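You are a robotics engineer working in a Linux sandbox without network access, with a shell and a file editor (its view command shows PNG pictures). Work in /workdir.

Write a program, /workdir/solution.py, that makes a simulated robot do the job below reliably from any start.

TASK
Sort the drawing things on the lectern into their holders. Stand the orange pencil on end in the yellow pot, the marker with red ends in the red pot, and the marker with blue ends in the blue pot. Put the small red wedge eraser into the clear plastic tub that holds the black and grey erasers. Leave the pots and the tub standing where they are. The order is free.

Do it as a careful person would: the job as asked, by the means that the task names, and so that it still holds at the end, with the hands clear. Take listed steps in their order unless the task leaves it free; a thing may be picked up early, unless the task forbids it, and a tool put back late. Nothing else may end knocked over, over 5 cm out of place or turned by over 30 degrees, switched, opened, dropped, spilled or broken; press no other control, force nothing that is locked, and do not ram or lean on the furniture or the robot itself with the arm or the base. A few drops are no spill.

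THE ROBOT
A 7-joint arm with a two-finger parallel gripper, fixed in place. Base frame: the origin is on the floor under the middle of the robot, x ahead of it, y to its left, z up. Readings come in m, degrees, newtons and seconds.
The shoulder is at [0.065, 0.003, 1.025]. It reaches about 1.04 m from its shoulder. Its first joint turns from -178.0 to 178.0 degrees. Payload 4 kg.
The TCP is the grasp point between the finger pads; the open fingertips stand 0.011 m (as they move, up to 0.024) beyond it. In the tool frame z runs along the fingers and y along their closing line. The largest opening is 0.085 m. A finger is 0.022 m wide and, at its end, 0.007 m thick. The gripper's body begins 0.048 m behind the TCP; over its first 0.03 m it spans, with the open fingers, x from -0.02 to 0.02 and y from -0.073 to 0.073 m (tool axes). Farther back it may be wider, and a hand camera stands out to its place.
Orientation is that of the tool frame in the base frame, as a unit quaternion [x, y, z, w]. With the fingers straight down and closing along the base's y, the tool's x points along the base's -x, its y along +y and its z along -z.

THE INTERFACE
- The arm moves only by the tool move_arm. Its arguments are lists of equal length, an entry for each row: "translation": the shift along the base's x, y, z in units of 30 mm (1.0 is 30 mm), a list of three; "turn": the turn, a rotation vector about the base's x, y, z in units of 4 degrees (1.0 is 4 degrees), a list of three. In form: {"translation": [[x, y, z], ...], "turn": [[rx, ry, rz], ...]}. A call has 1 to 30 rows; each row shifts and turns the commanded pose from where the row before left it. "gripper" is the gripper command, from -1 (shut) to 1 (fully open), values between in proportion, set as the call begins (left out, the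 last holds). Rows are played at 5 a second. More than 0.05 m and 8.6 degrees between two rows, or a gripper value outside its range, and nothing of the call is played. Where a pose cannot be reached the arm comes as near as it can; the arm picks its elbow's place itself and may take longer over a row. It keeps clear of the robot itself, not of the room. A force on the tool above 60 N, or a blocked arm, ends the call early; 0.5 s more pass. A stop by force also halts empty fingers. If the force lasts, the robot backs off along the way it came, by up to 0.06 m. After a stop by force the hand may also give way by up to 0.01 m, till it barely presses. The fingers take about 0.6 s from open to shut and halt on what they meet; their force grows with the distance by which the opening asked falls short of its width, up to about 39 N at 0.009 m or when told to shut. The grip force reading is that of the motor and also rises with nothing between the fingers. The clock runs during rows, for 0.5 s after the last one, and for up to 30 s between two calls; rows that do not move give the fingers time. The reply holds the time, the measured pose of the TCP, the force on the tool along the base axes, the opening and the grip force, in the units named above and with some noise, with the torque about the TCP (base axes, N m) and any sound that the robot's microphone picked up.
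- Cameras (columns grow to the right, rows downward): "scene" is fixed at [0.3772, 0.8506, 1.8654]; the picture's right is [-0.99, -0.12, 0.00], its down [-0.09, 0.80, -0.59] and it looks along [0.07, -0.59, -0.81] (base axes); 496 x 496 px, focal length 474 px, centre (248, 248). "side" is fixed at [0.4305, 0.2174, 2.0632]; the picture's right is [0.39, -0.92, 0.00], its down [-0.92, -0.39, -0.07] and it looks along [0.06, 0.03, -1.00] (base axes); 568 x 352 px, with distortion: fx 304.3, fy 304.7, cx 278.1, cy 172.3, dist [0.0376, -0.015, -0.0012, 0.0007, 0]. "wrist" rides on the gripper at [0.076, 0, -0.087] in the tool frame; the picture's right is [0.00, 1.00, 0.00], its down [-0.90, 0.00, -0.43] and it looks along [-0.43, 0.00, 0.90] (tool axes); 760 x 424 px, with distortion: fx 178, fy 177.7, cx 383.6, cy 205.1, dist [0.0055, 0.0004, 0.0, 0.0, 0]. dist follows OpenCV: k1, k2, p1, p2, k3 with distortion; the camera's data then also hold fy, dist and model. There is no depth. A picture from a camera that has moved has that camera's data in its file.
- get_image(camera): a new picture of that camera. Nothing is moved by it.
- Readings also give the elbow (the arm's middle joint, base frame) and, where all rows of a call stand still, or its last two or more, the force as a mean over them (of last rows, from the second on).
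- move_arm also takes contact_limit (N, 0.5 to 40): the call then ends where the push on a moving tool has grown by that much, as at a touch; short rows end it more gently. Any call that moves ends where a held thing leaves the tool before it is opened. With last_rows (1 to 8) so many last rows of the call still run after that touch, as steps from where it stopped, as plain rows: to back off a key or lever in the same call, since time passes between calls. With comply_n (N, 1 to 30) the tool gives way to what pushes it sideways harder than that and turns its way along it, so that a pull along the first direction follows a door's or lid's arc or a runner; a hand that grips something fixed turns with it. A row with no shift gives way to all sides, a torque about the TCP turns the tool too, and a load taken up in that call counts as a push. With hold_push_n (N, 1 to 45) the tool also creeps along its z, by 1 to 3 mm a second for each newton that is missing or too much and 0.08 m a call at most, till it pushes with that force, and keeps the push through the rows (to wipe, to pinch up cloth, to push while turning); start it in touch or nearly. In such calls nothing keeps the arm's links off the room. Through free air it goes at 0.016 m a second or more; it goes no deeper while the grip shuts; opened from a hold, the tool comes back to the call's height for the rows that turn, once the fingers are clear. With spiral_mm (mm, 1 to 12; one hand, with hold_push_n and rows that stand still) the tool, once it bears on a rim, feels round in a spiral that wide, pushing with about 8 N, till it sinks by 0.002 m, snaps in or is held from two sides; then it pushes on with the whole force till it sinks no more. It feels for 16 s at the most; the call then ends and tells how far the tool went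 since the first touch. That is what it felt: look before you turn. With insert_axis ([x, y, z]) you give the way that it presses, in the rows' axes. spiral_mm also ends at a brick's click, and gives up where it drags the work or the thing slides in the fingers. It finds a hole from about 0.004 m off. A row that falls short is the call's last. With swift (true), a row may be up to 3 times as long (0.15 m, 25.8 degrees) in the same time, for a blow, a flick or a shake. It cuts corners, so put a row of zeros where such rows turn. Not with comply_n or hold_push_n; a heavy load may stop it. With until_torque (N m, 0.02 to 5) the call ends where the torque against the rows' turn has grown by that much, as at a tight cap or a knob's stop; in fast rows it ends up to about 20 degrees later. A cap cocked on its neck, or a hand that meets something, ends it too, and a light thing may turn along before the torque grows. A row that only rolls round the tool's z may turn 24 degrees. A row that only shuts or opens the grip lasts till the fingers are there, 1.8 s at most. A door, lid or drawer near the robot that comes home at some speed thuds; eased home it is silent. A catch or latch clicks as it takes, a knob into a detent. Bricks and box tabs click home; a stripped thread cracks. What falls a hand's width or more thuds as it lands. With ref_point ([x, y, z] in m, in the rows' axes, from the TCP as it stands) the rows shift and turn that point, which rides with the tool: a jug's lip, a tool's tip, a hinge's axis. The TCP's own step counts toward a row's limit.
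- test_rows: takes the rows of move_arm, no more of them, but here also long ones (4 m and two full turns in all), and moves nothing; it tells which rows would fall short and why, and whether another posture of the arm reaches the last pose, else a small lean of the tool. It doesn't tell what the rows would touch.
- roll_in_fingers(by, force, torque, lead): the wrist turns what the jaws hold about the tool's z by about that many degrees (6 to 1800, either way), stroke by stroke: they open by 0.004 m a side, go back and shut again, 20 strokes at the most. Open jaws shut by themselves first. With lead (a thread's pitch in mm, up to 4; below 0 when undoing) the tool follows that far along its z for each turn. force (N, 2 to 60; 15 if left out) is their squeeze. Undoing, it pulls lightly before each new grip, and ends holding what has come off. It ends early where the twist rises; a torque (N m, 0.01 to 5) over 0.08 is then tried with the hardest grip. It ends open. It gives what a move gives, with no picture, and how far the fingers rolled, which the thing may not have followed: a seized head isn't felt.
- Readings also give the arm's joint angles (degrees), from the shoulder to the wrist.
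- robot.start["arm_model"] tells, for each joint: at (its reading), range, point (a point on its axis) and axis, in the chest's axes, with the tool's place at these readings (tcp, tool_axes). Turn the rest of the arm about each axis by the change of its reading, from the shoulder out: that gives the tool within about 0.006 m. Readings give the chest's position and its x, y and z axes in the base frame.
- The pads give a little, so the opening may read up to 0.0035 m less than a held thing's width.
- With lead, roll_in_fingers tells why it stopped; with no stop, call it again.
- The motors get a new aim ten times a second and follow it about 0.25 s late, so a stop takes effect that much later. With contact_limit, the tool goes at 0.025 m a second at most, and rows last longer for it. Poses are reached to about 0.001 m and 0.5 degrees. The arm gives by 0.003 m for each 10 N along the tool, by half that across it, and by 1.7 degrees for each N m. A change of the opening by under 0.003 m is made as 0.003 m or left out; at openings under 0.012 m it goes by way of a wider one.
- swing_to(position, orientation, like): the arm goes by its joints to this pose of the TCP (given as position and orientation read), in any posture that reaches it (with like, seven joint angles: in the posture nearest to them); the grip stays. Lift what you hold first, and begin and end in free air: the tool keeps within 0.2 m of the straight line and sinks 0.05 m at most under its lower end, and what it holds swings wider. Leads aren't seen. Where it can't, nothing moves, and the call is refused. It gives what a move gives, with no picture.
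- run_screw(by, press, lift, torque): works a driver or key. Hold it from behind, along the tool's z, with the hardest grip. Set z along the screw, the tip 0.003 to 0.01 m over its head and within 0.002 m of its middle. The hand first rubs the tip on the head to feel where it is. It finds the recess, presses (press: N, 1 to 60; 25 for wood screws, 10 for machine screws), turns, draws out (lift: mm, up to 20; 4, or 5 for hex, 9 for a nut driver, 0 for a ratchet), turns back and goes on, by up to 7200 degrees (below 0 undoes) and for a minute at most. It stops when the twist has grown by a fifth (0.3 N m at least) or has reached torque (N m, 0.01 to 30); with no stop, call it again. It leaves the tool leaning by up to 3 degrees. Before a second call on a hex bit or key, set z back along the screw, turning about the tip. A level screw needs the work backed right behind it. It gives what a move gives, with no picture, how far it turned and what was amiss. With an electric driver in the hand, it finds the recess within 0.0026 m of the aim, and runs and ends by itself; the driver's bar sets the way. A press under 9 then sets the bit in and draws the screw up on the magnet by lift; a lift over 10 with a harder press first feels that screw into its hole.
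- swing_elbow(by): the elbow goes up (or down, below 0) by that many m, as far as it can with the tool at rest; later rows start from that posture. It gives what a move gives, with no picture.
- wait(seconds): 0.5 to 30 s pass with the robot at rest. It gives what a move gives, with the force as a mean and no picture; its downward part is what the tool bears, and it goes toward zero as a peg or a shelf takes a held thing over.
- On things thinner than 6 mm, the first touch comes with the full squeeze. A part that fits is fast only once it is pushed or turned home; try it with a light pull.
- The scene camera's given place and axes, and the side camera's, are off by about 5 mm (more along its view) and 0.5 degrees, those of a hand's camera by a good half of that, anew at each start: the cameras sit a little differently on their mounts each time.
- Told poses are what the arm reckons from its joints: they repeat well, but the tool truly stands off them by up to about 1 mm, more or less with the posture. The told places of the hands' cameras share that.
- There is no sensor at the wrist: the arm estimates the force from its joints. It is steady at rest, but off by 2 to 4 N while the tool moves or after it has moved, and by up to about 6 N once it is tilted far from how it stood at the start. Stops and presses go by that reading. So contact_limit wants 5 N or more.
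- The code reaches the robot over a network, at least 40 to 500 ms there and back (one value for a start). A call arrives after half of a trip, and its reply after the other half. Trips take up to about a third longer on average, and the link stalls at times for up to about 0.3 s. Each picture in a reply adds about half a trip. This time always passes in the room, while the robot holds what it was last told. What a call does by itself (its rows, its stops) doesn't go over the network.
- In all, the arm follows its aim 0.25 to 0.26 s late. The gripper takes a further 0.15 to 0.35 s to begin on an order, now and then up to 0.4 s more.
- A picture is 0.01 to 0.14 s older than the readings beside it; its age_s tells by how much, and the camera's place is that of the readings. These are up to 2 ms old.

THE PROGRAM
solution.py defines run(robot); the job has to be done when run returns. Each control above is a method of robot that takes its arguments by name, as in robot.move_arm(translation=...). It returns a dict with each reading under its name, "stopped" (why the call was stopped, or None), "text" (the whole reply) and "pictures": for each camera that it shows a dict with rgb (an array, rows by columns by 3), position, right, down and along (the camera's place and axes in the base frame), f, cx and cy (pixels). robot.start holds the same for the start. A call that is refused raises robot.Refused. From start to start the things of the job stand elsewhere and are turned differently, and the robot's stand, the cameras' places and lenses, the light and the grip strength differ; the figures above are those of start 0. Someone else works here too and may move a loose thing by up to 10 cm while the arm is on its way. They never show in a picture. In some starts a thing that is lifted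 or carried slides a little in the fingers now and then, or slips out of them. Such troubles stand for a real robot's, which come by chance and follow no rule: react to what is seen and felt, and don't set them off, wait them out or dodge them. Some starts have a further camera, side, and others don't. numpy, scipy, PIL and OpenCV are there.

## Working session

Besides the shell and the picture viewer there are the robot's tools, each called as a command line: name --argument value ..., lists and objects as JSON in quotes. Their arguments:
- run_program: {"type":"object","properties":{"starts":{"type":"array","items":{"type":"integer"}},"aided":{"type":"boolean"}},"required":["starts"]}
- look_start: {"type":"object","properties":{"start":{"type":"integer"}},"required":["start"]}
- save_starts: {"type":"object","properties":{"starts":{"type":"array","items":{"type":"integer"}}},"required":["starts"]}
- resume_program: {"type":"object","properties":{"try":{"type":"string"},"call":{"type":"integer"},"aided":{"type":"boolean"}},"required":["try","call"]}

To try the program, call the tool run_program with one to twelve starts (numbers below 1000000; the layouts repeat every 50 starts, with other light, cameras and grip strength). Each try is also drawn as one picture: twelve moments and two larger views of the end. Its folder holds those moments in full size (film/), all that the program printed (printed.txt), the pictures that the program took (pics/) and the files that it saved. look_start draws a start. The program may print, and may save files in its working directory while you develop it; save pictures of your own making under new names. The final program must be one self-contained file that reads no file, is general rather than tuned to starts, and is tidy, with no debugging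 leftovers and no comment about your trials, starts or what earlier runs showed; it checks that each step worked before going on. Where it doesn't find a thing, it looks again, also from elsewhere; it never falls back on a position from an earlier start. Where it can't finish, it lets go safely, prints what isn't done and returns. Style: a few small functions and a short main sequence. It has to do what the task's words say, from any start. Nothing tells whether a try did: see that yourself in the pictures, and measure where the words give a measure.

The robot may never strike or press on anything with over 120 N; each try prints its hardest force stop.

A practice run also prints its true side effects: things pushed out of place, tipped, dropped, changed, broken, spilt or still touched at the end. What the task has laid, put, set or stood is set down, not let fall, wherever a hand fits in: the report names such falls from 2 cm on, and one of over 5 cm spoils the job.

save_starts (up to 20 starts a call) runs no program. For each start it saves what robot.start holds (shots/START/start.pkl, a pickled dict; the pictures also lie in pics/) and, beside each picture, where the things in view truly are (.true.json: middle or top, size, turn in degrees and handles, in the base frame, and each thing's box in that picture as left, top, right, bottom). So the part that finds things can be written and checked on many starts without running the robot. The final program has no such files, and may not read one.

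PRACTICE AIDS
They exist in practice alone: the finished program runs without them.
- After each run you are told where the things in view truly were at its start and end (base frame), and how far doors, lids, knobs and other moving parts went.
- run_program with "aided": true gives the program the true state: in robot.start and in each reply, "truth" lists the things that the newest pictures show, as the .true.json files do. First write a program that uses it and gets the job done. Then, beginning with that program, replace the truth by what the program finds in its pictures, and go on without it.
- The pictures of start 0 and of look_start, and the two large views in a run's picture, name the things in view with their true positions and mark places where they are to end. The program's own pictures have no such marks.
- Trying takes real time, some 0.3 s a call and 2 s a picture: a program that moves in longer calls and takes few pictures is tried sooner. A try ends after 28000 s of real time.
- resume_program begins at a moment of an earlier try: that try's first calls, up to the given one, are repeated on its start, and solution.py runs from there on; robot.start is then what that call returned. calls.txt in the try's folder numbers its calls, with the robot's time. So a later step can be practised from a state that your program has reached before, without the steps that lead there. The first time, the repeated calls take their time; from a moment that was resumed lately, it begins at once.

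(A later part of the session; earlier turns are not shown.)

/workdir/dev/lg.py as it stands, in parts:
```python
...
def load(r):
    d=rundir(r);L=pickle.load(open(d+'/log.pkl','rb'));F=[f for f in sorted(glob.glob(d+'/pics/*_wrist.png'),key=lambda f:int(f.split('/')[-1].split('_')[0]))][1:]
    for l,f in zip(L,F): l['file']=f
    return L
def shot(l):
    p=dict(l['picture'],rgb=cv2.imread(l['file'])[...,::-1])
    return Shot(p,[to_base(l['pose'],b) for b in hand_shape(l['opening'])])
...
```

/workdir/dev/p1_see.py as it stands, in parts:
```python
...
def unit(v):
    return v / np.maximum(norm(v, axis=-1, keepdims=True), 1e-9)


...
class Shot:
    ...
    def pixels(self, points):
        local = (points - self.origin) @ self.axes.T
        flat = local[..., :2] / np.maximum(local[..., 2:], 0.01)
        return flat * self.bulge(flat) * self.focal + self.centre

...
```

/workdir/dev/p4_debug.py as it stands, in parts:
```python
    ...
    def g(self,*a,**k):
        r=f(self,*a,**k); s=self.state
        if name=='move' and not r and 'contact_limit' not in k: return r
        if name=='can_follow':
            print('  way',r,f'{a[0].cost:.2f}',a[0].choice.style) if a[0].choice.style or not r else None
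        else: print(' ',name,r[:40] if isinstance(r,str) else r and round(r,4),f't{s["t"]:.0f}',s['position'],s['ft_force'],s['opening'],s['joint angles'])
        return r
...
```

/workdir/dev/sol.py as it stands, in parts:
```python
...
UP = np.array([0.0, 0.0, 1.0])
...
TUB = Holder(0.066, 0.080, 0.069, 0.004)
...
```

```bash
cd /workdir; cat dev/p3_act.py dev/p4_debug.py; cat dev/lg.py dev/replay.py
```

```text
# ---------------------------------------------------------------- the arm

class Setback(Exception):
    """A step didn't work."""


class Arm:
    def __init__(self, robot):
        self.robot, self.state, self.model = robot, robot.start, ArmModel(robot.start)
        self.shots = []

    @property
    def pose(self):
        return as_pose(self.state["position"], Rotation.from_quat(self.state["orientation"]).as_matrix())

    @property
    def joints(self):
        return np.radians(self.state["joint angles"])

    def shot(self, picture):
        return Shot(picture, [to_base(self.pose, box) for box in hand_shape(self.state["opening"])])

    def look(self):
        self.shots = self.shots[-1:] + [self.shot(self.robot.get_image(camera="wrist")["pictures"]["wrist"])]
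        return self.shots[-1]

    def rows(self, path):
        path = np.vstack([self.pose, path])
        tools = rotations(path)
        turns = Rotation.from_matrix(tools[1:] @ np.swapaxes(tools[:-1], 1, 2)).as_rotvec(degrees=True)
        return {"translation": (np.diff(path[:, :3], axis=0) / 0.03).tolist(), "turn": (turns / 4).tolist()}

    def can_follow(self, way):
        path = between(way.poses, [3, 16, 3] + [2] * (len(way.poses) - 4))
        return not self.robot.test_rows(**self.rows(path)).get("would fall short")

    def move(self, poses, step=0.03, **options):
        """Go through the poses. Returns why the arm stopped early, or None."""
        poses = np.vstack([unwound([poses[0], self.pose])[1], poses])
        legs = np.diff(poses, axis=0)
        counts = np.maximum(norm(legs[:, :3], axis=1) / step, (norm(legs[:, 3:5], axis=1) + abs(legs[:, 5])) / 0.12)
        path = between(poses, np.int32(counts) + 1)
        for first in range(0, len(path), 30):
            self.state = self.robot.move_arm(**self.rows(path[first:first + 30]), **options)
            if self.state["stopped"]:
                return self.state["stopped"]
        return "a pose was out of reach" if norm(self.pose[:3] - path[-1, :3]) > 0.01 else None

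    def go(self, poses, step=0.03, **options):
        why = self.move(poses, step, **options)
        if why:
            raise Setback(why)

    def feel_down(self, pose, beyond):
        """Go slowly to the pose and on downwards, till something bears. Returns how far above the pose that was."""
        near = shifted(pose, 0.012 * unit(self.pose[:3] - pose[:3]))
        if not self.move([near], 0.005, contact_limit=8):
            self.move([pose, shifted(pose, -beyond * UP)], 0.002, contact_limit=6)
        return self.pose[2] - pose[2]

    def swing(self, pose, joints):
        orientation = Rotation.from_matrix(rotations(pose)).as_quat()
        self.state = self.robot.swing_to(position=pose[:3].tolist(), orientation=orientation.tolist(), like=np.degrees(joints).tolist())

    def fingers(self, opening):
        self.state = self.robot.move_arm(translation=[[0, 0, 0]], turn=[[0, 0, 0]], gripper=opening / 0.042 - 1)

    def holds(self, item):
        width = 0.02 if item is ERASER else 2 * item.radius
        return 0.4 * width < self.state["opening"] < width + 0.005


# ---------------------------------------------------------------- keeping track

def worth_taking(shot, new, old):
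    """Whether a sighting is to replace what is known: a far and flat view only tells of a clear shift."""
    if new is None:
        return False
    sight = shot.origin - new[:3]
    blur = sight @ sight / max(sight[2], 1e-3)
    return blur < 0.8 or (blur < 2 and (old is None or norm(new[:3] - old[:3]) > 0.03))


def same_way_round(item, lie, old):
    """Of the lies that look the same, the one nearest to the old one."""
    turns = (0, 120, 240) if item is ERASER else (0, 180) if abs(lie[5]) < 0.15 else (0,)
    return lie if old is None else max((np.r_[lie[:3], turned(lie[3:], UP, t)] for t in turns), key=lambda x: x[3:] @ old[3:])


def find_holders(shots, world):
    shot, table = shots[-1], world.table
    feet = {colour: find_pot(shot, colour, table) for colour in POTS}
    if "tub" in world.feet:
        feet["tub"] = find_tub([shot], np.append(world.feet["tub"][:2], table), 0.12)
    else:
        feet["tub"] = find_tub(shots, np.append(world.middle[:2], table), 0.5)
    feet = {name: foot for name, foot in feet.items() if worth_taking(shot, foot, world.feet.get(name))}
    world.feet.update(feet)
    shot.bare = shot.free & ~shot.cover([pot_shape(world.feet[c])[0] for c in POTS if c in world.feet], 2)
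    return set(feet)


def find_item(shots, world, item, seen):
    """How a thing lies, or None, and whether that is in its holder."""
    shot, foot = shots[-1], world.feet.get(item.holder)
    if item is ERASER:
        caps = [body(RED_MARKER, world.lies[RED_MARKER])] if RED_MARKER in world.lies else []
        lie = find_eraser(shot, shot.bare & ~shot.cover(caps, 3), world.table)
        return lie, lie is not None and foot is not None and norm((lie[:3] - foot)[:2]) < TUB.foot_radius
    lie = find_standing(item, shot, foot) if item.holder in seen else None
    if lie is not None:
        return lie, True
    if item is PENCIL:
        apart = len(shots) == 2 and norm(shots[0].origin - shot.origin) > 0.03
        return find_pencil(shots, world.table) if apart else None, False
    return find_marker(item, shot, shot.bare, world.table), False


def update(shots, world, items):
    """Bring the holders and these things up to date from the newest picture. Returns what was seen well."""
    seen = find_holders(shots, world)
    for item in sorted(items, key=lambda item: item is ERASER):
        lie, put_away = find_item(shots, world, item, seen)
        if worth_taking(shots[-1], lie, world.lies.get(item)):
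            world.lies[item] = lie if put_away else same_way_round(item, lie, world.lies.get(item))
            world.done = world.done | {item} if put_away else world.done - {item}
            seen.add(item)
    return seen


def observe(arm, world, items=ITEMS):
    arm.look()
    return update(arm.shots, world, items)


def set_out(arm, found):
    """Follow the first of these ways that the arm can manage, up to its first stop. Returns its choice."""
    way = next(filter(arm.can_follow, islice(found, 8)), None)
    if way is None:
        raise Setback("there is no clear way")
    arm.go(way.poses[1:4])
    return way.choice


def go_to_lookout(arm, world, spot, item=None, held=None):
    pose, posture = lookout(arm.model, world, spot)
    choice = Choice(0, [pose], arm.state["opening"], held, None)
    try:
        set_out(arm, ways(arm.model, world, arm.pose, arm.joints, [choice], item, carrying=item is not None))
    except Setback:
        arm.move([arm.model.drawn_in(shifted(arm.pose, max(pose[2] - arm.pose[2], 0) * UP))], contact_limit=10)
    if abs(arm.joints - posture).max() > 0.5 or norm(arm.pose[:3] - pose[:3]) > 0.02:
        arm.swing(pose, posture)


def spots_round(world):
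    turns = ((0.25, 1), (-0.25, 1), (0.6, 1.3), (-0.5, 1.2), (0.1, 1.4), (0.7, 0.8), (-0.7, 0.8))
    return [turned(world.middle * far, UP, np.degrees(turn)) for turn, far in turns]


def search(arm, world, wanted, item=None, held=None):
    """Look where things last were, then all round, till the wanted ones have been seen. Returns those that haven't."""
    known = {key: place[:3] for key, place in {**world.feet, **world.lies}.items() if key in wanted}
    spots = [(None, np.mean(list(known.values()), axis=0))] if len(known) > 1 else []
    for key, spot in spots + list(known.items()) + [(None, spot) for spot in spots_round(world)]:
        if wanted and (key is None or key in wanted):
            with suppress(arm.robot.Refused):
                go_to_lookout(arm, world, spot, item, held)
            wanted = wanted - observe(arm, world, [] if item else ITEMS)
    return wanted


def survey(arm):
    """Find the top from the pots: roughly in the first pictures, then exactly from two lookouts."""
    shots = [arm.shot(p) if name == "wrist" else Shot(p) for name, p in arm.robot.start["pictures"].items()]
    feet = [foot for shot in shots for foot in gauge_pots(shot).values()]
    world, shots = World(np.median(feet, axis=0) if feet else arm.pose[:3] - 0.28 * UP), []
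    arm.fingers(0.03)
    for spot in spots_round(world):
        with suppress(arm.robot.Refused):
            arm.swing(*lookout(arm.model, world, spot))
        shots.append(arm.look())
        middle = find_table(shots)
        if middle is not None:
            world = World(middle)
            for count in range(1, len(shots) + 1):
                update(shots[:count][-2:], world, ITEMS)
            return world
    return None


# ---------------------------------------------------------------- the job

def still_good(arm, world, item, planned, choice, balls):
    """Whether a choice that was corrected after a look is near the planned one, clear and in reach."""
    rest = between(unwound([arm.pose, *choice.stops[1:]]), [3, 4])
    return (norm((choice.stops[2] - planned.stops[2])[:3]) < 0.03 and norm((choice.stops[2] - planned.stops[2])[3:5]) < 0.3
            and world.clearance(rest, balls, item).min() > 0 and arm.model.spare_reach(rest[-1]) > 0.002)


def hover_over(arm, world, item):
    """Bring the open hand just above a thing, looking again on the way. Returns the choice of grip."""
    for _ in range(4):
        choice = set_out(arm, pick_ways(arm.model, world, arm.pose, arm.joints, item))
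        arm.fingers(choice.opening)
        for hovering in (False, True):
            if item not in observe(arm, world) or item in world.done:
                raise Setback("it isn't seen from close by")
            planned, choice = choice, grip(arm.model, world, item, choice.style)
            if not still_good(arm, world, item, planned, choice, hand_balls(choice.opening)):
                break
            arm.go([choice.stops[1]])
            if hovering:
                return choice
    raise Setback("it keeps moving")


def take(arm, world, item):
    """Grip a thing and lift it. A grip on the top begins with a touch, which also tells the top's height."""
    choice = hover_over(arm, world, item)
    _, hover, pose = choice.stops
    on_top = to_base(pose, fingertips(choice.opening))[:, 2].min() < world.table + 0.003
    short = arm.feel_down(pose, 0.012 if on_top else 0)
    if short < (0.009 if on_top else 0.004):
        arm.move([shifted(arm.pose, 0.002 * on_top * UP)])
        arm.fingers(0)
    if arm.holds(item):
        world.table += short + 0.0015 if on_top and short > -0.011 else 0
        arm.move([hover], 0.01)
    if not arm.holds(item):
        world.tried[item, choice.style] += 1
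        arm.fingers(choice.opening)
        arm.move([hover], 0.01)
        raise Setback("the grip didn't hold")
    del world.lies[item]
    return choice


def carry(arm, world, item, held):
    """Bring the held thing above its holder, after a look at both. Returns the choice of setting it down."""
    for _ in range(4):
        planned = set_out(arm, set_ways(arm.model, world, arm.pose, arm.joints, item, held))
        if not arm.holds(item):
            raise Setback("it slipped out")
        seen = observe(arm, world, [])
        held = held if item is ERASER else find_held(item, arm.shots[-1], arm.pose, held)
        if item.holder not in seen and search(arm, world, {item.holder}, item, held):
            raise Setback("its holder isn't seen")
        choice = setting(arm.model, world, item, held, planned.style)
        if still_good(arm, world, item, planned, choice, loaded(choice, item)):
            arm.go([choice.stops[1]])
            return choice
    raise Setback("its holder keeps moving")


def set_down(arm, world, item, choice):
    """Lower the held thing till its holder's floor bears it, let go, draw back and look at it."""
    look, above, down = choice.stops
    inside = arm.feel_down(down, 0.025) < (0.016 if item is ERASER else 0.03)
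    arm.move([shifted(arm.pose, 0.001 * UP)])
    if inside and item is ERASER:
        inside = "tub" not in observe(arm, world, []) or norm((arm.pose[:3] - world.feet["tub"])[:2]) < 0.04
    elif inside:
        inside = stands_there(arm.look(), item.holder, world.feet[item.holder], [to_base(arm.pose, body(item, choice.held))])
    if not inside:
        world.tried[item, choice.style] += 1
        arm.go([above], 0.015)
        raise Setback("it didn't get to its holder's floor")
    arm.fingers(choice.opening)
    arm.go([above, look], 0.015)
    observe(arm, world, [item])


def put_back(arm, world, item, choice):
    """Lay a thing that is still held down where it was taken."""
    _, hover, pose = choice.stops
    set_out(arm, ways(arm.model, world, arm.pose, arm.joints, [choice._replace(stops=[hover])], item, carrying=True))
    arm.feel_down(pose, 0.005)
    arm.fingers(choice.opening)
    arm.go([hover], 0.01)


def put_away(arm, world, item):
    if search(arm, world, {item, item.holder}):
        raise Setback("it or its holder isn't found")
    if item in world.done:
        return
    choice = take(arm, world, item)
    for _ in range(3):
        try:
            return set_down(arm, world, item, carry(arm, world, item, choice.held))
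        except (Setback, arm.robot.Refused) as why:
            print(f"{item.name}: {why}")
            if not arm.holds(item):
                return
    put_back(arm, world, item, choice)


def run(robot):
    arm = Arm(robot)
    world = survey(arm)
    if world is None:
        print("Nothing is done: the pots weren't found.")
        return
    for _ in range(2):
        for item, _ in product(ITEMS, range(3)):
            try:
                if item not in world.done:
                    put_away(arm, world, item)
            except (Setback, robot.Refused) as why:
                print(f"{item.name}: {why}")
        unseen = search(arm, world, set(ITEMS))
        world.done -= unseen
        if world.done == set(ITEMS):
            print("All four things are in their holders.")
            return
    print("Not done:", ", ".join(item.name for item in ITEMS if item not in world.done))


# ---- debugging
import pickle as _pk, time as _tm
np.set_printoptions(precision=4, suppress=True, linewidth=200)
_LOG=[]; _T={}
def _truth(r):
    if r.get('truth'): _T['t']=r['truth']
def _err(name,x,dz=0):
    c=[np.array(t['centre'])-x[:3]-[0,0,dz] for t in _T.get('t',[]) if t['name']==name]
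    return np.round(min(c,key=norm)*1000).astype(int) if c else np.round(x[:3],3)
_NAME={'pencil':'drawing pencil','eraser':'wedge eraser','red marker':'sketch marker','blue marker':'sketch marker'}
def _look(self):
    r=self.robot.get_image(camera='wrist'); _truth(r); p=r['pictures']['wrist']
    _LOG.append(dict(picture={k:v for k,v in p.items() if k!='rgb'},pose=self.pose,opening=self.state['opening'],truth=r.get('truth')))
    _pk.dump(_LOG,open('log.pkl','wb'))
    self.shots=self.shots[-1:]+[self.shot(p)]
    return self.shots[-1]
Arm.look=_look
_observe=update
def update(shots,world,items):
    seen=_observe(shots,world,items)
    _LOG[-1].update(feet=dict(world.feet),lies={k.name:v for k,v in world.lies.items()},table=world.table,items=[i.name for i in items]); _pk.dump(_LOG,open('log.pkl','wb'))
    print(f'  pic{len(_LOG)-1} z{world.table:.4f}',*[f'{n[:3]}{_err("plastic tub" if n=="tub" else "brush pot",world.feet[n],.034 if n=="tub" else .05)}' for n in HOLDERS if n in seen],
          *[f'{i.name[:3].upper()}{"*" if i in world.done else ""}{_err(_NAME[i.name],world.lies[i])}' for i in ITEMS if i in seen])
    return seen
_find_held=find_held
def find_held(item,shot,pose,held):
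    h=_find_held(item,shot,pose,held); _LOG[-1].update(held=held,item=item.name)
    print('  held',held,'->',h if h is not held else 'SAME','err',_err(_NAME[item.name],to_base(pose,h[None,:3])[0]))
    return h
def _wrap(name):
    f=getattr(Arm,name)
    def g(self,*a,**k):
        r=f(self,*a,**k); s=self.state
        if name=='move' and not r and 'contact_limit' not in k: return r
        if name=='can_follow':
            print('  way',r,f'{a[0].cost:.2f}',a[0].choice.style) if a[0].choice.style or not r else None
        else: print(' ',name,r[:40] if isinstance(r,str) else r and round(r,4),f't{s["t"]:.0f}',s['position'],s['ft_force'],s['opening'],s['joint angles'])
        return r
    setattr(Arm,name,g)
for _n in('move','feel_down','swing','fingers','can_follow'): _wrap(_n)
_put_away=put_away
def put_away(arm,world,item):
    print('==',item.name); return _put_away(arm,world,item)
_stands=stands_there
def stands_there(shot,colour,foot,hidden):
    e=shot.cover(pot_shape(foot))&shot.free&~shot.cover(hidden,4); print(f'  pic{len(_LOG)-1} stands',e.sum(),shot.coloured(colour)[e].mean()); return _stands(shot,colour,foot,hidden)
import pickle,glob,json,sys,numpy as np,cv2
sys.path.insert(0,'/workdir/dev')
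from sol import *
np.set_printoptions(precision=4, suppress=True, linewidth=200)
def rundir(r): return glob.glob(f'/workdir/runs/{int(r):03d}_*')[0]
def load(r):
    d=rundir(r);L=pickle.load(open(d+'/log.pkl','rb'));F=[f for f in sorted(glob.glob(d+'/pics/*_wrist.png'),key=lambda f:int(f.split('/')[-1].split('_')[0]))][1:]
    for l,f in zip(L,F): l['file']=f
    return L
def shot(l):
    p=dict(l['picture'],rgb=cv2.imread(l['file'])[...,::-1])
    return Shot(p,[to_base(l['pose'],b) for b in hand_shape(l['opening'])])
if __name__=='__main__':
    L=load(sys.argv[1]);ims=[]
    for i in sys.argv[2:]:
        im=cv2.imread(L[int(i)]['file']);cv2.putText(im,i,(8,24),0,.8,(0,255,0),2);ims.append(im)
    if len(ims)%2: ims.append(ims[0]*0)
    cv2.imwrite('/workdir/dev/t.png',np.vstack([np.hstack(ims[i:i+2]) for i in range(0,len(ims),2)]))
from lg import *
NAME={'pencil':'drawing pencil','eraser':'wedge eraser','red marker':'sketch marker','blue marker':'sketch marker'}
def err(T,name,x,dz=0):
    c=[np.array(t['centre'])-x[:3]-[0,0,dz] for t in T or [] if t['name']==name]
    return np.round(min(c,key=norm)*1000).astype(int) if c else np.round(x[:3],3)
if __name__=='__main__':
  L=load(sys.argv[1]);a,b=map(int,sys.argv[2:4]);w=None;shots=[]
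  for i,l in enumerate(L[:b]):
    if i<a-1: continue
    shots=shots[-1:]+[shot(l)]
    if 'feet' not in l: continue
    if w is None: w=World(np.r_[l['feet']['red'][:2],l['table']]);w.feet=dict(l['feet'])
    w.table=l['table'];seen=update(shots,w,[it for it in ITEMS if it.name in l['items']]);T=l['truth']
    print(i,*[f'{n[:3]}{err(T,"plastic tub" if n=="tub" else "brush pot",w.feet[n],.034 if n=="tub" else .05)}' for n in HOLDERS if n in seen],*[f'{it.name[:3].upper()}{"*" if it in w.done else ""}{err(T,NAME[it.name],w.lies[it])}' for it in ITEMS if it in seen])
```

```bash
cd /workdir; cat runs/006_start0/printed.txt | cut -c1-220; cat dev/base.py; cat dev/tsee.py; ls shots/0 shots/0/pics 2>/dev/null
```

```text
  fingers None t2 [0.3746, 0.0394, 1.2359] [-0.1, 0.1, 0.0] 0.03 [118.3, -21.7, 75.5, 70.5, 23.0, 113.4, 145.7]
  swing None t10 [0.3827, 0.3272, 1.2309] [0.1, 1.4, -2.6] 0.03 [45.0, 12.9, -0.5, 58.9, 0.2, 95.7, 0.2]
  swing None t12 [0.4971, 0.1095, 1.2317] [1.4, 3.2, -2.3] 0.03 [14.2, 12.2, 0.4, 59.5, -0.1, 96.5, 0.3]
  pic1 z0.9465 tub[-101 -156   -1] red[ 2  5 -1] blu[ 3  6 -1] ERA[ 6  1 -2] BLU[ 3  9 -2]
  pic1 z0.9465 yel[ 4  3 -1] red[ 3  4 -1] blu[ 3  7 -1] PEN[ 6  1 -2] ERA[ 6  1 -2]
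== pencil
  pic2 z0.9465 yel[ 5  1 -1] red[ 3  4 -1] PEN[ 6  1 -2] ERA[ 6  0 -2] RED[ 3  4 -2]
  way True 0.55 (0, 0.045, 55, -10, 0)
  fingers None t23 [0.6453, -0.0307, 1.0977] [0.5, 0.6, -2.3] 0.03 [-13.4, 34.3, -10.5, 51.5, -4.4, 87.2, 100.9]
  pic3 z0.9465 yel[-2  2 -1] PEN[-9  6 25] ERA[ 1  2 -2]
  way True 0.82 (180, np.float64(0.05499999999999999), 70, 7, 0)
  fingers None t33 [0.6515, 0.0823, 1.0966] [-0.3, -1.4, -1.1] 0.03 [27.1, 37.9, 30.6, 47.9, -6.0, 90.1, -85.7]
  pic4 z0.9465 yel[ 1 -2 -1] ERA[ 3 -4 -2]
pencil: it isn't seen from close by
== pencil
  pic5 z0.9465 yel[ 5  1 -1] red[ 4  4 -1] PEN[1 2 9] ERA[ 6  0 -2] RED[ 3  4 -2]
  way True 0.58 (0, 0.045, 55, -10, 0)
  fingers None t45 [0.653, -0.0404, 1.0954] [0.0, 3.6, -2.0] 0.03 [-14.1, 37.9, -0.9, 46.5, -18.4, 92.5, 109.6]
  pic6 z0.9465 yel[-3  3 -1] ERA[ 0  2 -2]
pencil: it isn't seen from close by
== pencil
  pic7 z0.9465 yel[ 6  1 -1] red[ 3  5 -1] ERA[ 6  1 -2] RED[ 3  5 -2]
  pic8 z0.9465 tub[ -99 -159   -1] red[ 3  4 -1] PEN[5 1 1] ERA[ 5  0 -2]
  way True 0.52 (0, 0.045, 55, -10, 0)
  fingers None t59 [0.646, -0.0332, 1.0963] [-0.1, 1.9, 0.6] 0.03 [-11.3, 34.5, -1.9, 51.2, -12.4, 88.3, 105.7]
  pic9 z0.9465 yel[-3  2 -1] PEN[  7  -2 -16] ERA[ 0  2 -2]
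  pic10 z0.9465 yel[-1  2 -1] PEN[ 1  0 -5] ERA[ 0  1 -2]
  move None t66 [0.7062, -0.0114, 1.033] [-1.7, 2.0, -1.2] 0.03 [-4.4, 43.3, -0.1, 45.6, -6.7, 83.2, 99.2]
  move None t68 [0.707, -0.0097, 1.0223] [-0.6, 0.0, 0.2] 0.03 [-4.2, 43.9, -0.2, 46.3, -6.5, 82.4, 99.5]
  feel_down 0.0001 t68 [0.707, -0.0097, 1.0223] [-0.6, 0.0, 0.2] 0.03 [-4.2, 43.9, -0.2, 46.3, -6.5, 82.4, 99.5]
  fingers None t70 [0.707, -0.0098, 1.0224] [-0.7, 0.1, 0.1] 0.008 [-4.2, 43.9, -0.2, 46.3, -6.5, 82.4, 99.5]
  way True 0.65 (285, (7, 7))
  pic11 z0.9465 yel[-2  5 -1]
  held [ 0.0369 -0.      0.0338  0.8192  0.      0.5736] -> [ 0.0287 -0.      0.0213  0.9022  0.      0.4313] err [  1  -1 -20]
  move None t83 [0.4747, 0.0407, 1.0882] [-1.7, -6.2, 5.3] 0.008 [37.5, 25.6, -3.9, 93.5, 51.2, 94.6, 51.4]
  move stopped in row 3: the force on the tool  t85 [0.4743, 0.0406, 1.0883] [-2.1, -5.5, 0.0] 0.008 [37.3, 25.3, -3.9, 93.5, 51.0, 94.5, 51.5]
  feel_down 0.0138 t85 [0.4743, 0.0406, 1.0883] [-2.1, -5.5, 0.0] 0.008 [37.3, 25.3, -3.9, 93.5, 51.0, 94.5, 51.5]
  pic12 stands 22029 0.9773934359253711
  fingers None t87 [0.4744, 0.041, 1.0893] [-1.2, -5.8, 0.4] 0.0216 [37.2, 25.4, -4.0, 93.1, 50.9, 94.7, 52.2]
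  pic13 z0.9465 yel[-2  4 -1] PEN*[-2 -2  5]
== eraser
  pic14 z0.9465 red[ 3  4 -1] blu[ 3  7 -1] ERA[ 6  1 -2]
  pic15 z0.9465 tub[-191 -134   -1] red[ 3  2 -1] blu[ 2  5 -1]
  way True 0.53 (60, 0.0, 105, 0, 0)
  fingers None t105 [0.5913, 0.0968, 1.0968] [-1.2, -0.2, 0.0] 0.0388 [17.4, 38.1, -1.0, 44.6, 14.4, 103.8, 65.8]
  pic16 z0.9465 yel[ 1  4 -1] ERA[ 1  1 -2]
  pic17 z0.9465 yel[ 0  2 -1] ERA[ 1 -1 -2]
  move None t111 [0.5942, 0.0936, 0.9876] [-1.5, -2.0, 2.8] 0.0388 [17.6, 37.9, -0.6, 65.1, 14.7, 82.5, 66.3]
  move stopped in row 5: the force on the tool  t113 [0.594, 0.0931, 0.9856] [-2.6, -0.7, -0.1] 0.0388 [17.5, 37.5, -0.6, 66.2, 14.8, 81.3, 66.1]
  feel_down 0.0116 t113 [0.594, 0.0931, 0.9856] [-2.6, -0.7, -0.1] 0.0388 [17.5, 37.5, -0.6, 66.2, 14.8, 81.3, 66.1]
  fingers None t114 [0.5942, 0.0933, 0.9859] [-2.0, -1.0, -0.5] 0.0388 [17.5, 37.9, -0.7, 65.5, 14.7, 82.1, 66.4]
eraser: the grip didn't hold
== eraser
  pic18 z0.9465 tub[-188 -134   -1] yel[ 6  2 -1] red[ 3  3 -1] blu[ 3  5 -1] PEN*[9 1 1] ERA[ 6  0 -2]
  way True 0.86 (240, 0.0, 105, 0, 0)
  fingers None t128 [0.5886, 0.0794, 1.0971] [0.9, 2.5, 1.0] 0.0388 [12.4, 29.6, 24.1, 61.1, -26.7, 91.7, -88.8]
  pic19 z0.9465 red[ 2 -3 -1] ERA[ 3 -3 -2] RED[ 1 -1 -2]
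  pic20 z0.9465 ERA[ 3 -3 -2]
  move stopped in row 10: the force on the tool t134 [0.5919, 0.0861, 0.9938] [0.6, 1.7, -0.3] 0.0388 [14.7, 32.6, 24.3, 75.7, -28.7, 75.8, -81.6]
  feel_down 0.0198 t134 [0.5919, 0.0861, 0.9938] [0.6, 1.7, -0.3] 0.0388 [14.7, 32.6, 24.3, 75.7, -28.7, 75.8, -81.6]
  fingers None t135 [0.5917, 0.0859, 0.9938] [1.2, 1.9, 1.3] 0.0388 [14.7, 32.8, 24.4, 75.2, -28.5, 76.2, -81.8]
eraser: the grip didn't hold
== eraser
  pic21 z0.9465 tub[-187 -126   -1] yel[ 5  1 -1] red[ 3  3 -1] blu[ 2  5 -1] ERA[ 6  0 -2]
  way True 0.89 (120, 0.0, 105, 0, 0)
  fingers None t150 [0.5811, 0.095, 1.0976] [0.3, -0.6, -0.4] 0.0388 [11.5, 24.5, -10.5, 68.1, 18.0, 81.2, 113.9]
  pic22 z0.9465 yel[-1  0 -1] PEN*[ -9 -54  -1] ERA[ 0  0 -2]
  way True 1.29 (240, 0.0, 70, 0, 0)
  fingers None t162 [0.5956, 0.1006, 1.0958] [-1.6, -0.5, -0.7] 0.0388 [33.0, 41.9, 35.3, 43.1, -3.2, 104.5, -101.6]
  pic23 z0.9465 yel[ 1 -2 -1] PEN*[-15 -13  -1] ERA[ 2 -4 -2]
  pic24 z0.9465 yel[-1 -1 -1] PEN*[-16 -13  -1] ERA[ 3 -3 -2]
  move None t168 [0.5927, 0.0958, 0.9855] [-0.1, -0.4, 0.1] 0.0388 [36.2, 43.1, 34.5, 62.6, -3.3, 85.4, -104.2]
  move stopped in row 12: the force on the tool t171 [0.593, 0.0946, 0.9702] [-0.4, -3.3, 1.3] 0.0388 [36.5, 43.4, 34.4, 65.0, -3.4, 82.4, -104.6]
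  feel_down -0.0041 t171 [0.593, 0.0946, 0.9702] [-0.4, -3.3, 1.3] 0.0388 [36.5, 43.4, 34.4, 65.0, -3.4, 82.4, -104.6]
  fingers None t173 [0.5932, 0.0946, 0.9723] [0.1, -3.0, 1.4] 0.0192 [36.5, 43.2, 34.4, 64.8, -3.4, 82.6, -104.6]
  way True 3.66 (0, (15, 15))
  pic25 z0.9439 tub[-204 -118    1]
  move None t187 [0.9056, 0.1606, 0.9869] [0.4, -0.4, -3.8] 0.0188 [16.0, 62.1, 13.4, 24.7, -4.8, 59.2, -12.4]
  move stopped in row 13: the force on the tool t190 [0.9091, 0.1611, 0.9724] [-1.8, -0.1, -2.1] 0.0188 [15.6, 63.7, 13.0, 23.5, -5.0, 59.3, -11.8]
  feel_down -0.0018 t190 [0.9091, 0.1611, 0.9724] [-1.8, -0.1, -2.1] 0.0188 [15.6, 63.7, 13.0, 23.5, -5.0, 59.3, -11.8]
  pic26 z0.9439 tub[-203 -100    1]
  fingers None t193 [0.9091, 0.161, 0.9735] [-1.0, 0.5, -2.1] 0.0295 [15.6, 63.7, 13.1, 23.3, -5.0, 59.4, -11.8]
  pic27 z0.9439 tub[-222 -118    1] ERA*[5 3 1]
== red marker
  pic28 z0.9439 yel[3 6 1] red[2 4 1] PEN*[6 1 8] RED[2 4 1] BLU[3 7 1]
  way True 0.74 (180, np.float64(0.05199999999999999), 60, 0, 0)
  fingers None t206 [0.37, 0.1766, 1.094] [-0.5, 2.4, -3.4] 0.0368 [30.8, -14.0, 7.4, 117.1, -9.5, 48.3, 23.0]
  pic29 z0.9439 yel[1 4 1] red[3 4 1] PEN*[ 3 -5 11] RED[3 4 1]
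  pic30 z0.9439 yel[1 3 1] PEN*[ 26 -48   6] RED[2 3 1]
  move None t211 [0.3781, 0.1861, 0.9827] [-0.1, 1.6, -1.9] 0.0368 [34.2, -4.3, 11.7, 132.4, -21.7, 24.7, 36.8]
  move stopped in row 9: the force on the tool  t214 [0.3794, 0.1875, 0.9702] [-0.6, 1.9, -1.1] 0.0368 [34.6, -2.5, 11.7, 133.6, -23.5, 22.0, 38.5]
  feel_down -0.0015 t214 [0.3794, 0.1875, 0.9702] [-0.6, 1.9, -1.1] 0.0368 [34.6, -2.5, 11.7, 133.6, -23.5, 22.0, 38.5]
  fingers None t216 [0.3801, 0.1877, 0.9724] [0.8, 1.7, -2.7] 0.0148 [34.5, -2.8, 11.2, 133.3, -22.0, 22.2, 36.4]
  way True 0.86 (90, (7, 7))
  pic31 z0.9439 red[ 1 -3  1] blu[ 0 -5  1]
  held [ 0.0384 -0.      0.0456  0.866   0.      0.5   ] -> [ 0.0408 -0.      0.0485  0.8542  0.      0.5199] err [ 1 -1  1]
  move None t232 [0.5492, 0.2894, 1.095] [3.0, 3.0, -3.4] 0.0148 [10.3, 27.8, 7.9, 83.1, -58.2, 76.0, -74.8]
  move stopped in row 10: the force on the tool t234 [0.5497, 0.2887, 1.0827] [2.5, 4.3, -1.4] 0.0148 [10.2, 28.6, 7.8, 83.8, -58.0, 75.2, -73.3]
  feel_down -0.0008 t234 [0.5497, 0.2887, 1.0827] [2.5, 4.3, -1.4] 0.0148 [10.2, 28.6, 7.8, 83.8, -58.0, 75.2, -73.3]
  pic32 stands 14155 0.9776757329565524
  fingers None t237 [0.5494, 0.2887, 1.0839] [1.6, 3.5, -3.4] 0.0295 [10.2, 28.3, 7.8, 84.0, -58.0, 74.9, -72.9]
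  pic33 z0.9439 blu[-1 -7  1]
== red marker
  pic34 z0.9439 yel[4 6 1] red[2 3 1] blu[2 5 1] PEN*[  2 -51   1] RED*[2 5 2] BLU[2 7 1]
== blue marker
  pic35 z0.9439 red[2 5 1] blu[1 5 1] RED*[ 2 10  4] BLU[2 6 1]
  way True 2.06 (180, np.float64(0.05199999999999999), 85, -7, 0)
  fingers None t255 [0.4981, 0.4981, 1.0933] [0.6, 0.3, 0.2] 0.0368 [46.5, 50.2, -15.3, 21.4, 14.5, 100.6, 40.8]
  pic36 z0.9439 BLU[-1  4  1]
  pic37 z0.9439 BLU[-1  3  1]
  move None t260 [0.5245, 0.5214, 0.9847] [-0.3, 0.9, -2.7] 0.0364 [45.0, 54.4, -15.1, 33.1, 14.4, 85.0, 39.4]
  move stopped in row 10: the force on the tool t263 [0.5243, 0.5233, 0.9713] [-1.2, 0.6, 0.9] 0.0368 [45.2, 55.1, -14.8, 34.1, 14.7, 83.7, 39.1]
  feel_down -0.0016 t263 [0.5243, 0.5233, 0.9713] [-1.2, 0.6, 0.9] 0.0368 [45.2, 55.1, -14.8, 34.1, 14.7, 83.7, 39.1]
  fingers None t265 [0.5245, 0.5235, 0.9732] [0.6, 0.7, -0.2] 0.0153 [45.3, 55.1, -14.8, 33.6, 14.7, 84.1, 39.1]
  way True 1.40 (345, (7, 7))
  pic38 z0.9438 yel[-3  2  1] red[-4  2  1] blu[-5  0  1]
  held [ 0.0506 -0.0017  0.026   0.9962  0.      0.0872] -> [ 0.053  -0.0017  0.0196  1.      0.     -0.0056] err [ 2  1 -5]
  move None t280 [0.6004, 0.453, 1.0872] [-1.3, -2.3, -2.5] 0.0155 [69.8, 50.0, 8.6, 73.1, 84.3, 73.7, 58.3]
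  move stopped in row 11: the force on the tool t283 [0.5994, 0.4528, 1.0769] [0.0, -1.8, -4.4] 0.0155 [70.2, 51.1, 9.1, 73.9, 84.9, 73.9, 55.8]
  feel_down 0.0007 t283 [0.5994, 0.4528, 1.0769] [0.0, -1.8, -4.4] 0.0155 [70.2, 51.1, 9.1, 73.9, 84.9, 73.9, 55.8]
  pic39 stands 28860 0.9393277893277894
  fingers None t285 [0.5991, 0.4528, 1.078] [-0.5, -1.0, -4.4] 0.0293 [70.0, 50.7, 8.8, 73.7, 84.5, 73.7, 56.6]
  pic40 z0.9438 yel[-3  2  1] red[-4  2  1] blu[-6  0  1] BLU*[-2 -2  8]
  pic41 z0.9438 blu[2 4 1] ERA*[10  5  1] BLU*[ 8 17  6]
  pic42 z0.9438 yel[6 2 1] blu[3 4 1] PEN*[5 2 2] BLU*[ 7 -9  6]
  pic43 z0.9438 yel[4 6 1] red[3 2 1] blu[2 5 1] RED*[2 5 3] BLU*[19 11 10]
All four things are in their holders.
import numpy as np, pickle
from scipy.spatial.transform import Rotation as Rot
def pose(r): return np.array(r['position']), Rot.from_quat(r['orientation']).as_matrix()
def rows(p0,R0,p1,R1,step=0.04,ang=7):
    rv=np.degrees(Rot.from_matrix(R1@R0.T).as_rotvec()); d=p1-p0
    n=int(max(1,np.ceil(np.linalg.norm(d)/step),np.ceil(np.linalg.norm(rv)/ang)))
    return [list(d/n/0.03)]*n,[list(rv/n/4)]*n
def down(yaw): return Rot.from_euler('z',yaw,degrees=True).as_matrix()@np.diag([-1.,1,-1])
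class A:
    def __init__(s,robot): s.robot=robot; s.r=robot.start; s.log=[]
    def go(s,p,R,step=0.04,**k):
        t,u=rows(*pose(s.r),np.array(p),R,step)
        for i in range(0,len(t),30):
            s.r=s.robot.move_arm(translation=t[i:i+30],turn=u[i:i+30],**k)
        q,Q=pose(s.r)
        print('go',np.round(p,3),'err',np.round(q-p,4),round(np.degrees(Rot.from_matrix(Q@R.T).magnitude()),2),s.r['stopped'],s.r['joint angles'],s.r['t'],list(s.r.get('pictures',{})),s.r['opening'])
        s.log.append(('go',None,(p,R),{k:v for k,v in s.r.items() if k not in ('pictures','truth')})); return s.r
    def snap(s,cam,tag):
        r=s.robot.get_image(camera=cam); s.log.append((tag,cam,r,{k:v for k,v in s.r.items() if k!='pictures'})); return r
    def save(s): pickle.dump(s.log,open('log.pkl','wb'))
def tilt(az,a,yaw):
    """fingers lean by a towards azimuth az; camera side towards azimuth yaw"""
    ax=np.array([np.sin(np.radians(az)),-np.cos(np.radians(az)),0])
    return Rot.from_rotvec(ax*np.radians(a)).as_matrix()@down(yaw+180)
import pickle,json,glob,time,sys,numpy as np
sys.path.insert(0,'dev')
from sol import *
def truth(s):
    th={}
    for f in glob.glob(f'shots/{s}/pics/*.true.json'):
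        for t in json.load(open(f))['things']:
            if 'size' in t: th[(t['name'],tuple(t['centre']))]=t
    return list(th.values())
def err(T,name,x,dz=0):
    if x is None: return '   -  '
    e=min((np.array(t['centre'])-x[:3]-[0,0,dz] for t in T if t['name']==name and (name!='wedge eraser' or t['centre'][2]<.952)),key=norm)
    return f'{norm(e)*1000:5.0f} '
for s in range(30):
    d=pickle.load(open(f'shots/{s}/start.pkl','rb'));T=truth(s);t0=time.time()
    p,R=np.array(d['position']),Rotation.from_quat(d['orientation']).as_matrix()
    shots={c:Shot(d['pictures'][c],[p+b@R.T for b in hand_shape(d['opening'])] if c=='wrist' else ()) for c in('scene','side','wrist')}
    z=find_table(shots.values());out=f'{s:2d} z{(z-.945)*1000:4.0f} '
    fr={}
    tub=[np.array(t['centre']) for t in T if t['name']=='plastic tub'][0]
    for c,sh in shots.items():
        out+='|'
        pots=[find_pot(sh,k,z) for k in('yellow','red','blue')]
        for x in pots: out+=err(T,'brush pot',x,.05)[2:]
        free=sh.free&~sh.cover([q for x in pots if x is not None for q in pot_shape(x)],2); fr[c]=free
        for it in(BLUE_MARKER,RED_MARKER):
            m=find_marker(it,sh,free,z); out+=err(T,'sketch marker',m)[2:]
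        if m is not None: free=free&~sh.cover(item_shape(RED_MARKER,m),2)
        out+=err(T,'wedge eraser',find_eraser(sh,free,z))[2:]
        x,pk=find_tub(sh,tub+[.03,-.04,0],z,.15); out+='T'+err(T,'plastic tub',x,.034)[2:]+f'{pk:.2f}'
    for a,b in combinations(shots,2):
        out+=err(T,'drawing pencil',find_pencil([shots[a],shots[b]],[fr[a],fr[b]],z))[1:]
    print(out,f'{time.time()-t0:.1f}s')
shots/0:
pics
start.pkl

shots/0/pics:
000_scene.json
000_scene.png
000_scene.true.json
000_side.json
000_side.png
000_side.true.json
000_wrist.json
000_wrist.png
000_wrist.true.json
```

```bash
cd /workdir/dev; python lg.py 6 0 1 2 3 4 5
```

```text
(no output)
```

View /workdir/dev/t.png

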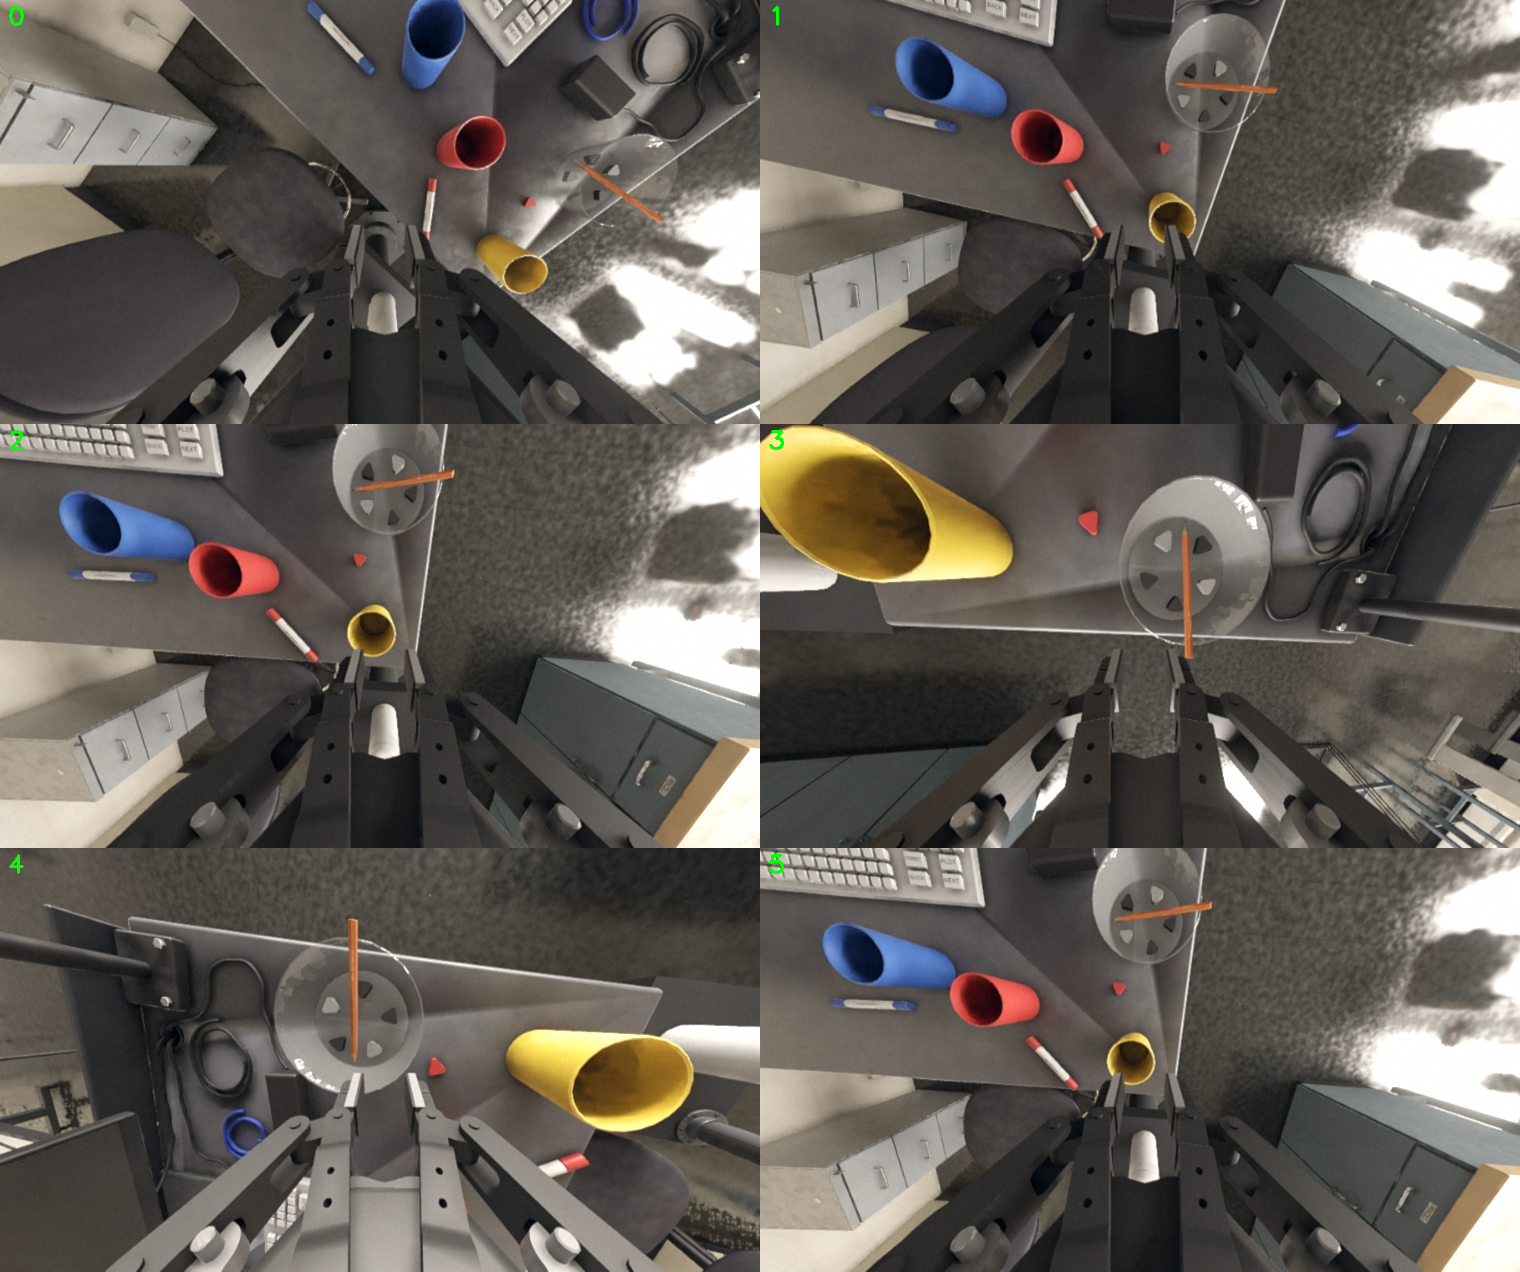

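```bash
cd /workdir/dev; cat > ttub.py <<'EOF'
from lg import *
def maps(shot,near,span):
    step=0.001
    offsets = np.arange(-span - 0.085, span + 0.085 + step / 2, step)
    grid = near + np.stack([*np.meshgrid(offsets, offsets), np.zeros((len(offsets),) * 2)], axis=-1)
    x, y = np.meshgrid(*[np.arange(-85, 86) * step] * 2); out=[];G=[]
    for radius,height in ((TUB.rim_radius, TUB.height), (TUB.foot_radius, TUB.floor)):
        where = np.float32(shot.pixels(grid + height * UP))
        grey = cv2.GaussianBlur(cv2.remap(np.log(shot.rgb.mean(2) + 0.05), where, None, cv2.INTER_LINEAR), (0, 0), 1)
        valid = cv2.erode(cv2.remap(np.float32(shot.free), where, None, cv2.INTER_NEAREST), np.ones((7, 7)))
        valid *= unit(shot.origin - grid)[..., 2] > 0.6
        slope = cv2.Scharr(grey, -1, 1, 0) / 32 + 1j * cv2.Scharr(grey, -1, 0, 1) / 32
        edges = np.complex64(valid * slope ** 2 / (abs(slope) ** 2 + 0.012 ** 2))
        ring = np.exp(-((np.hypot(x, y) - radius) / 0.0015) ** 2)
        ring = np.complex64(ring * np.exp(2j * np.arctan2(y, x)) / ring.sum())
        out.append(sum(cv2.matchTemplate(part(edges), part(ring), cv2.TM_CCORR) for part in (np.real, np.imag)));G.append(grey)
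    return out,grid[85:-85,85:-85],G
if __name__=='__main__':
  L=load(sys.argv[1]);tub=None
  for i,l in enumerate(L):
    c=[t['centre'] for t in l['truth'] or [] if t['name']=='plastic tub']
    if c: tub=np.r_[c[0][:2],.945]
    (a,b),g,_=maps(shot(l),tub,.3)
    near=norm(g-tub,axis=-1)<.012;far=norm(g-tub,axis=-1)>.03
    s=(a+b)/2;m=np.minimum(a,b)
    k=np.unravel_index(np.argmax(np.where(near,s,-1)),s.shape);f=np.unravel_index(np.argmax(np.where(far,s,-1)),s.shape)
    print(i,'true',f'{a[k]:.2f} {b[k]:.2f}',np.round((g[k]-tub)[:2]*1000),'false',f'{a[f]:.2f} {b[f]:.2f}',np.round((g[f]-tub)[:2]*1000),f'min {m[near].max():.2f} {m[far].max():.2f}',np.round(shot(l).origin-tub,2))
EOF
python ttub.py 6
```

```text
0 true 0.37 0.25 [-3. -3.] false 0.33 0.26 [103. 155.] min 0.27 0.26 [-0.29  0.32  0.39]
1 true 0.69 0.67 [-5. -2.] false 0.16 0.38 [-287.  -31.] min 0.67 0.23 [-0.16  0.08  0.39]
2 true 0.57 0.73 [-7. -3.] false 0.26 0.29 [-240.  128.] min 0.57 0.27 [-0.16 -0.01  0.38]
3 true 0.75 0.76 [-1. -4.] false 0.17 0.21 [179.  92.] min 0.75 0.18 [-0.09 -0.02  0.25]
4 true 0.67 0.74 [-3.  1.] false 0.20 0.36 [66.  2.] min 0.68 0.22 [-0.06 -0.02  0.25]
5 true 0.62 0.72 [-7. -3.] false 0.27 0.26 [-238.  130.] min 0.62 0.26 [-0.15 -0.01  0.38]
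6 true 0.77 0.77 [-1. -4.] false 0.27 0.17 [ 67. -12.] min 0.77 0.20 [-0.08 -0.04  0.25]
7 true 0.60 0.73 [-7. -3.] false 0.25 0.31 [-290.   21.] min 0.60 0.26 [-0.15 -0.01  0.38]
8 true 0.77 0.73 [-5. -2.] false 0.15 0.34 [100. 159.] min 0.73 0.21 [-0.1  -0.02  0.39]
9 true 0.77 0.77 [-1. -4.] false 0.10 0.28 [221. -29.] min 0.77 0.18 [-0.09 -0.02  0.25]
10 true 0.75 0.70 [ 0. -3.] false 0.09 0.36 [186.  94.] min 0.70 0.22 [-0.03  0.02  0.23]
11 true 0.46 0.49 [ 2. -4.] false 0.05 0.53 [-222.  -32.] min 0.46 0.17 [-0.34  0.09  0.31]
12 true 0.00 0.00 [-10.   6.] false 0.12 0.15 [-234.  -47.] min 0.00 0.13 [-0.27  0.11  0.13]
13 true 0.37 0.38 [ 1. -3.] false 0.08 0.34 [-196.  -39.] min 0.37 0.16 [-0.33  0.09  0.29]
14 true 0.69 0.72 [-5. -2.] false 0.03 0.45 [-171.  268.] min 0.69 0.22 [-0.11  0.08  0.39]
15 true 0.62 0.57 [-4. -2.] false 0.38 0.42 [193. 133.] min 0.58 0.38 [-0.06  0.12  0.39]
16 true 0.31 0.39 [ 0. -3.] false 0.19 0.26 [108. 144.] min 0.33 0.19 [-0.1   0.15  0.22]
17 true 0.19 0.15 [ 0. -2.] false 0.08 0.24 [-131.   13.] min 0.16 0.13 [-0.11  0.15  0.15]
18 true 0.70 0.71 [-5. -2.] false 0.17 0.49 [189. 134.] min 0.70 0.31 [-0.08  0.07  0.39]
19 true 0.86 0.77 [-2.  2.] false 0.12 0.24 [39. 79.] min 0.78 0.17 [-0.14 -0.06  0.22]
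20 true 0.23 0.69 [-3.  1.] false 0.11 0.22 [16. 63.] min 0.24 0.13 [-0.13 -0.06  0.15]
21 true 0.71 0.72 [-5. -3.] false 0.26 0.40 [187. 126.] min 0.71 0.29 [-0.09  0.07  0.39]
22 true 0.27 0.34 [ 2. -2.] false -0.10 0.82 [-273.  -83.] min 0.27 0.21 [-0.2   0.12  0.22]
23 true 0.52 0.72 [-3.  1.] false 0.34 0.06 [109. 112.] min 0.52 0.19 [-0.12  0.01  0.26]
24 true 0.63 0.70 [-4.  1.] false 0.22 0.08 [-13.  30.] min 0.63 0.13 [-0.12  0.02  0.2 ]
25 true 0.00 0.00 [ 0. -3.] false 0.14 0.47 [203. 118.] min 0.00 0.26 [0.16 0.1  0.27]
26 true 0.00 0.00 [  4. -11.] false 0.15 0.40 [202. 100.] min 0.00 0.26 [0.21 0.12 0.14]
27 true -0.00 0.00 [10.  6.] false 0.09 0.53 [222. 118.] min 0.00 0.25 [0.17 0.09 0.27]
28 true 0.58 0.52 [-5. -3.] false 0.07 0.38 [-136.  243.] min 0.53 0.20 [-0.24  0.21  0.38]
29 true 0.19 0.31 [-7. -2.] false 0.18 0.27 [-108.  287.] min 0.21 0.19 [-0.33  0.15  0.26]
30 true 0.00 0.00 [3. 0.] false 0.14 0.21 [-266.  114.] min 0.00 0.14 [-0.33  0.15  0.2 ]
31 true 0.00 0.00 [ 2. -4.] false 0.32 0.37 [-143.  300.] min 0.00 0.32 [-0.24  0.13  0.3 ]
32 true 0.00 0.00 [10. -6.] false 0.08 0.19 [-145.  276.] min 0.00 0.11 [-0.16  0.13  0.13]
33 true 0.00 0.00 [-4.  8.] false 0.22 0.35 [-141.  299.] min 0.00 0.24 [-0.24  0.14  0.31]
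34 true 0.62 0.42 [-4. -2.] false 0.11 0.43 [-134.  264.] min 0.46 0.20 [-0.21  0.22  0.38]
35 true 0.29 0.19 [-4.  1.] false 0.27 0.20 [103. 168.] min 0.20 0.22 [-0.24  0.37  0.39]
36 true 0.00 0.00 [3. 2.] false 0.01 0.15 [-193.  240.] min 0.00 0.04 [-0.23  0.52  0.24]
37 true 0.00 0.00 [-10.   5.] false -0.00 0.05 [-210.  300.] min 0.00 0.00 [-0.21  0.54  0.18]
38 true 0.00 0.00 [6. 0.] false 0.27 0.21 [-129.  259.] min 0.00 0.23 [-0.24  0.36  0.27]
39 true 0.00 0.00 [8. 7.] false 0.02 0.00 [-226.  300.] min 0.00 0.00 [-0.21  0.43  0.07]
40 true 0.00 0.00 [-5. 10.] false -0.04 0.51 [-112.  166.] min 0.00 0.19 [-0.23  0.37  0.26]
41 true 0.63 0.51 [-5. -3.] false 0.11 0.43 [ 96. 149.] min 0.51 0.19 [-0.15  0.17  0.38]
42 true 0.47 0.70 [-7. -3.] false 0.20 0.30 [-288.   15.] min 0.49 0.21 [-0.18  0.04  0.38]
43 true 0.60 0.42 [-5. -2.] false 0.12 0.43 [-133.  262.] min 0.45 0.20 [-0.21  0.23  0.38]
```

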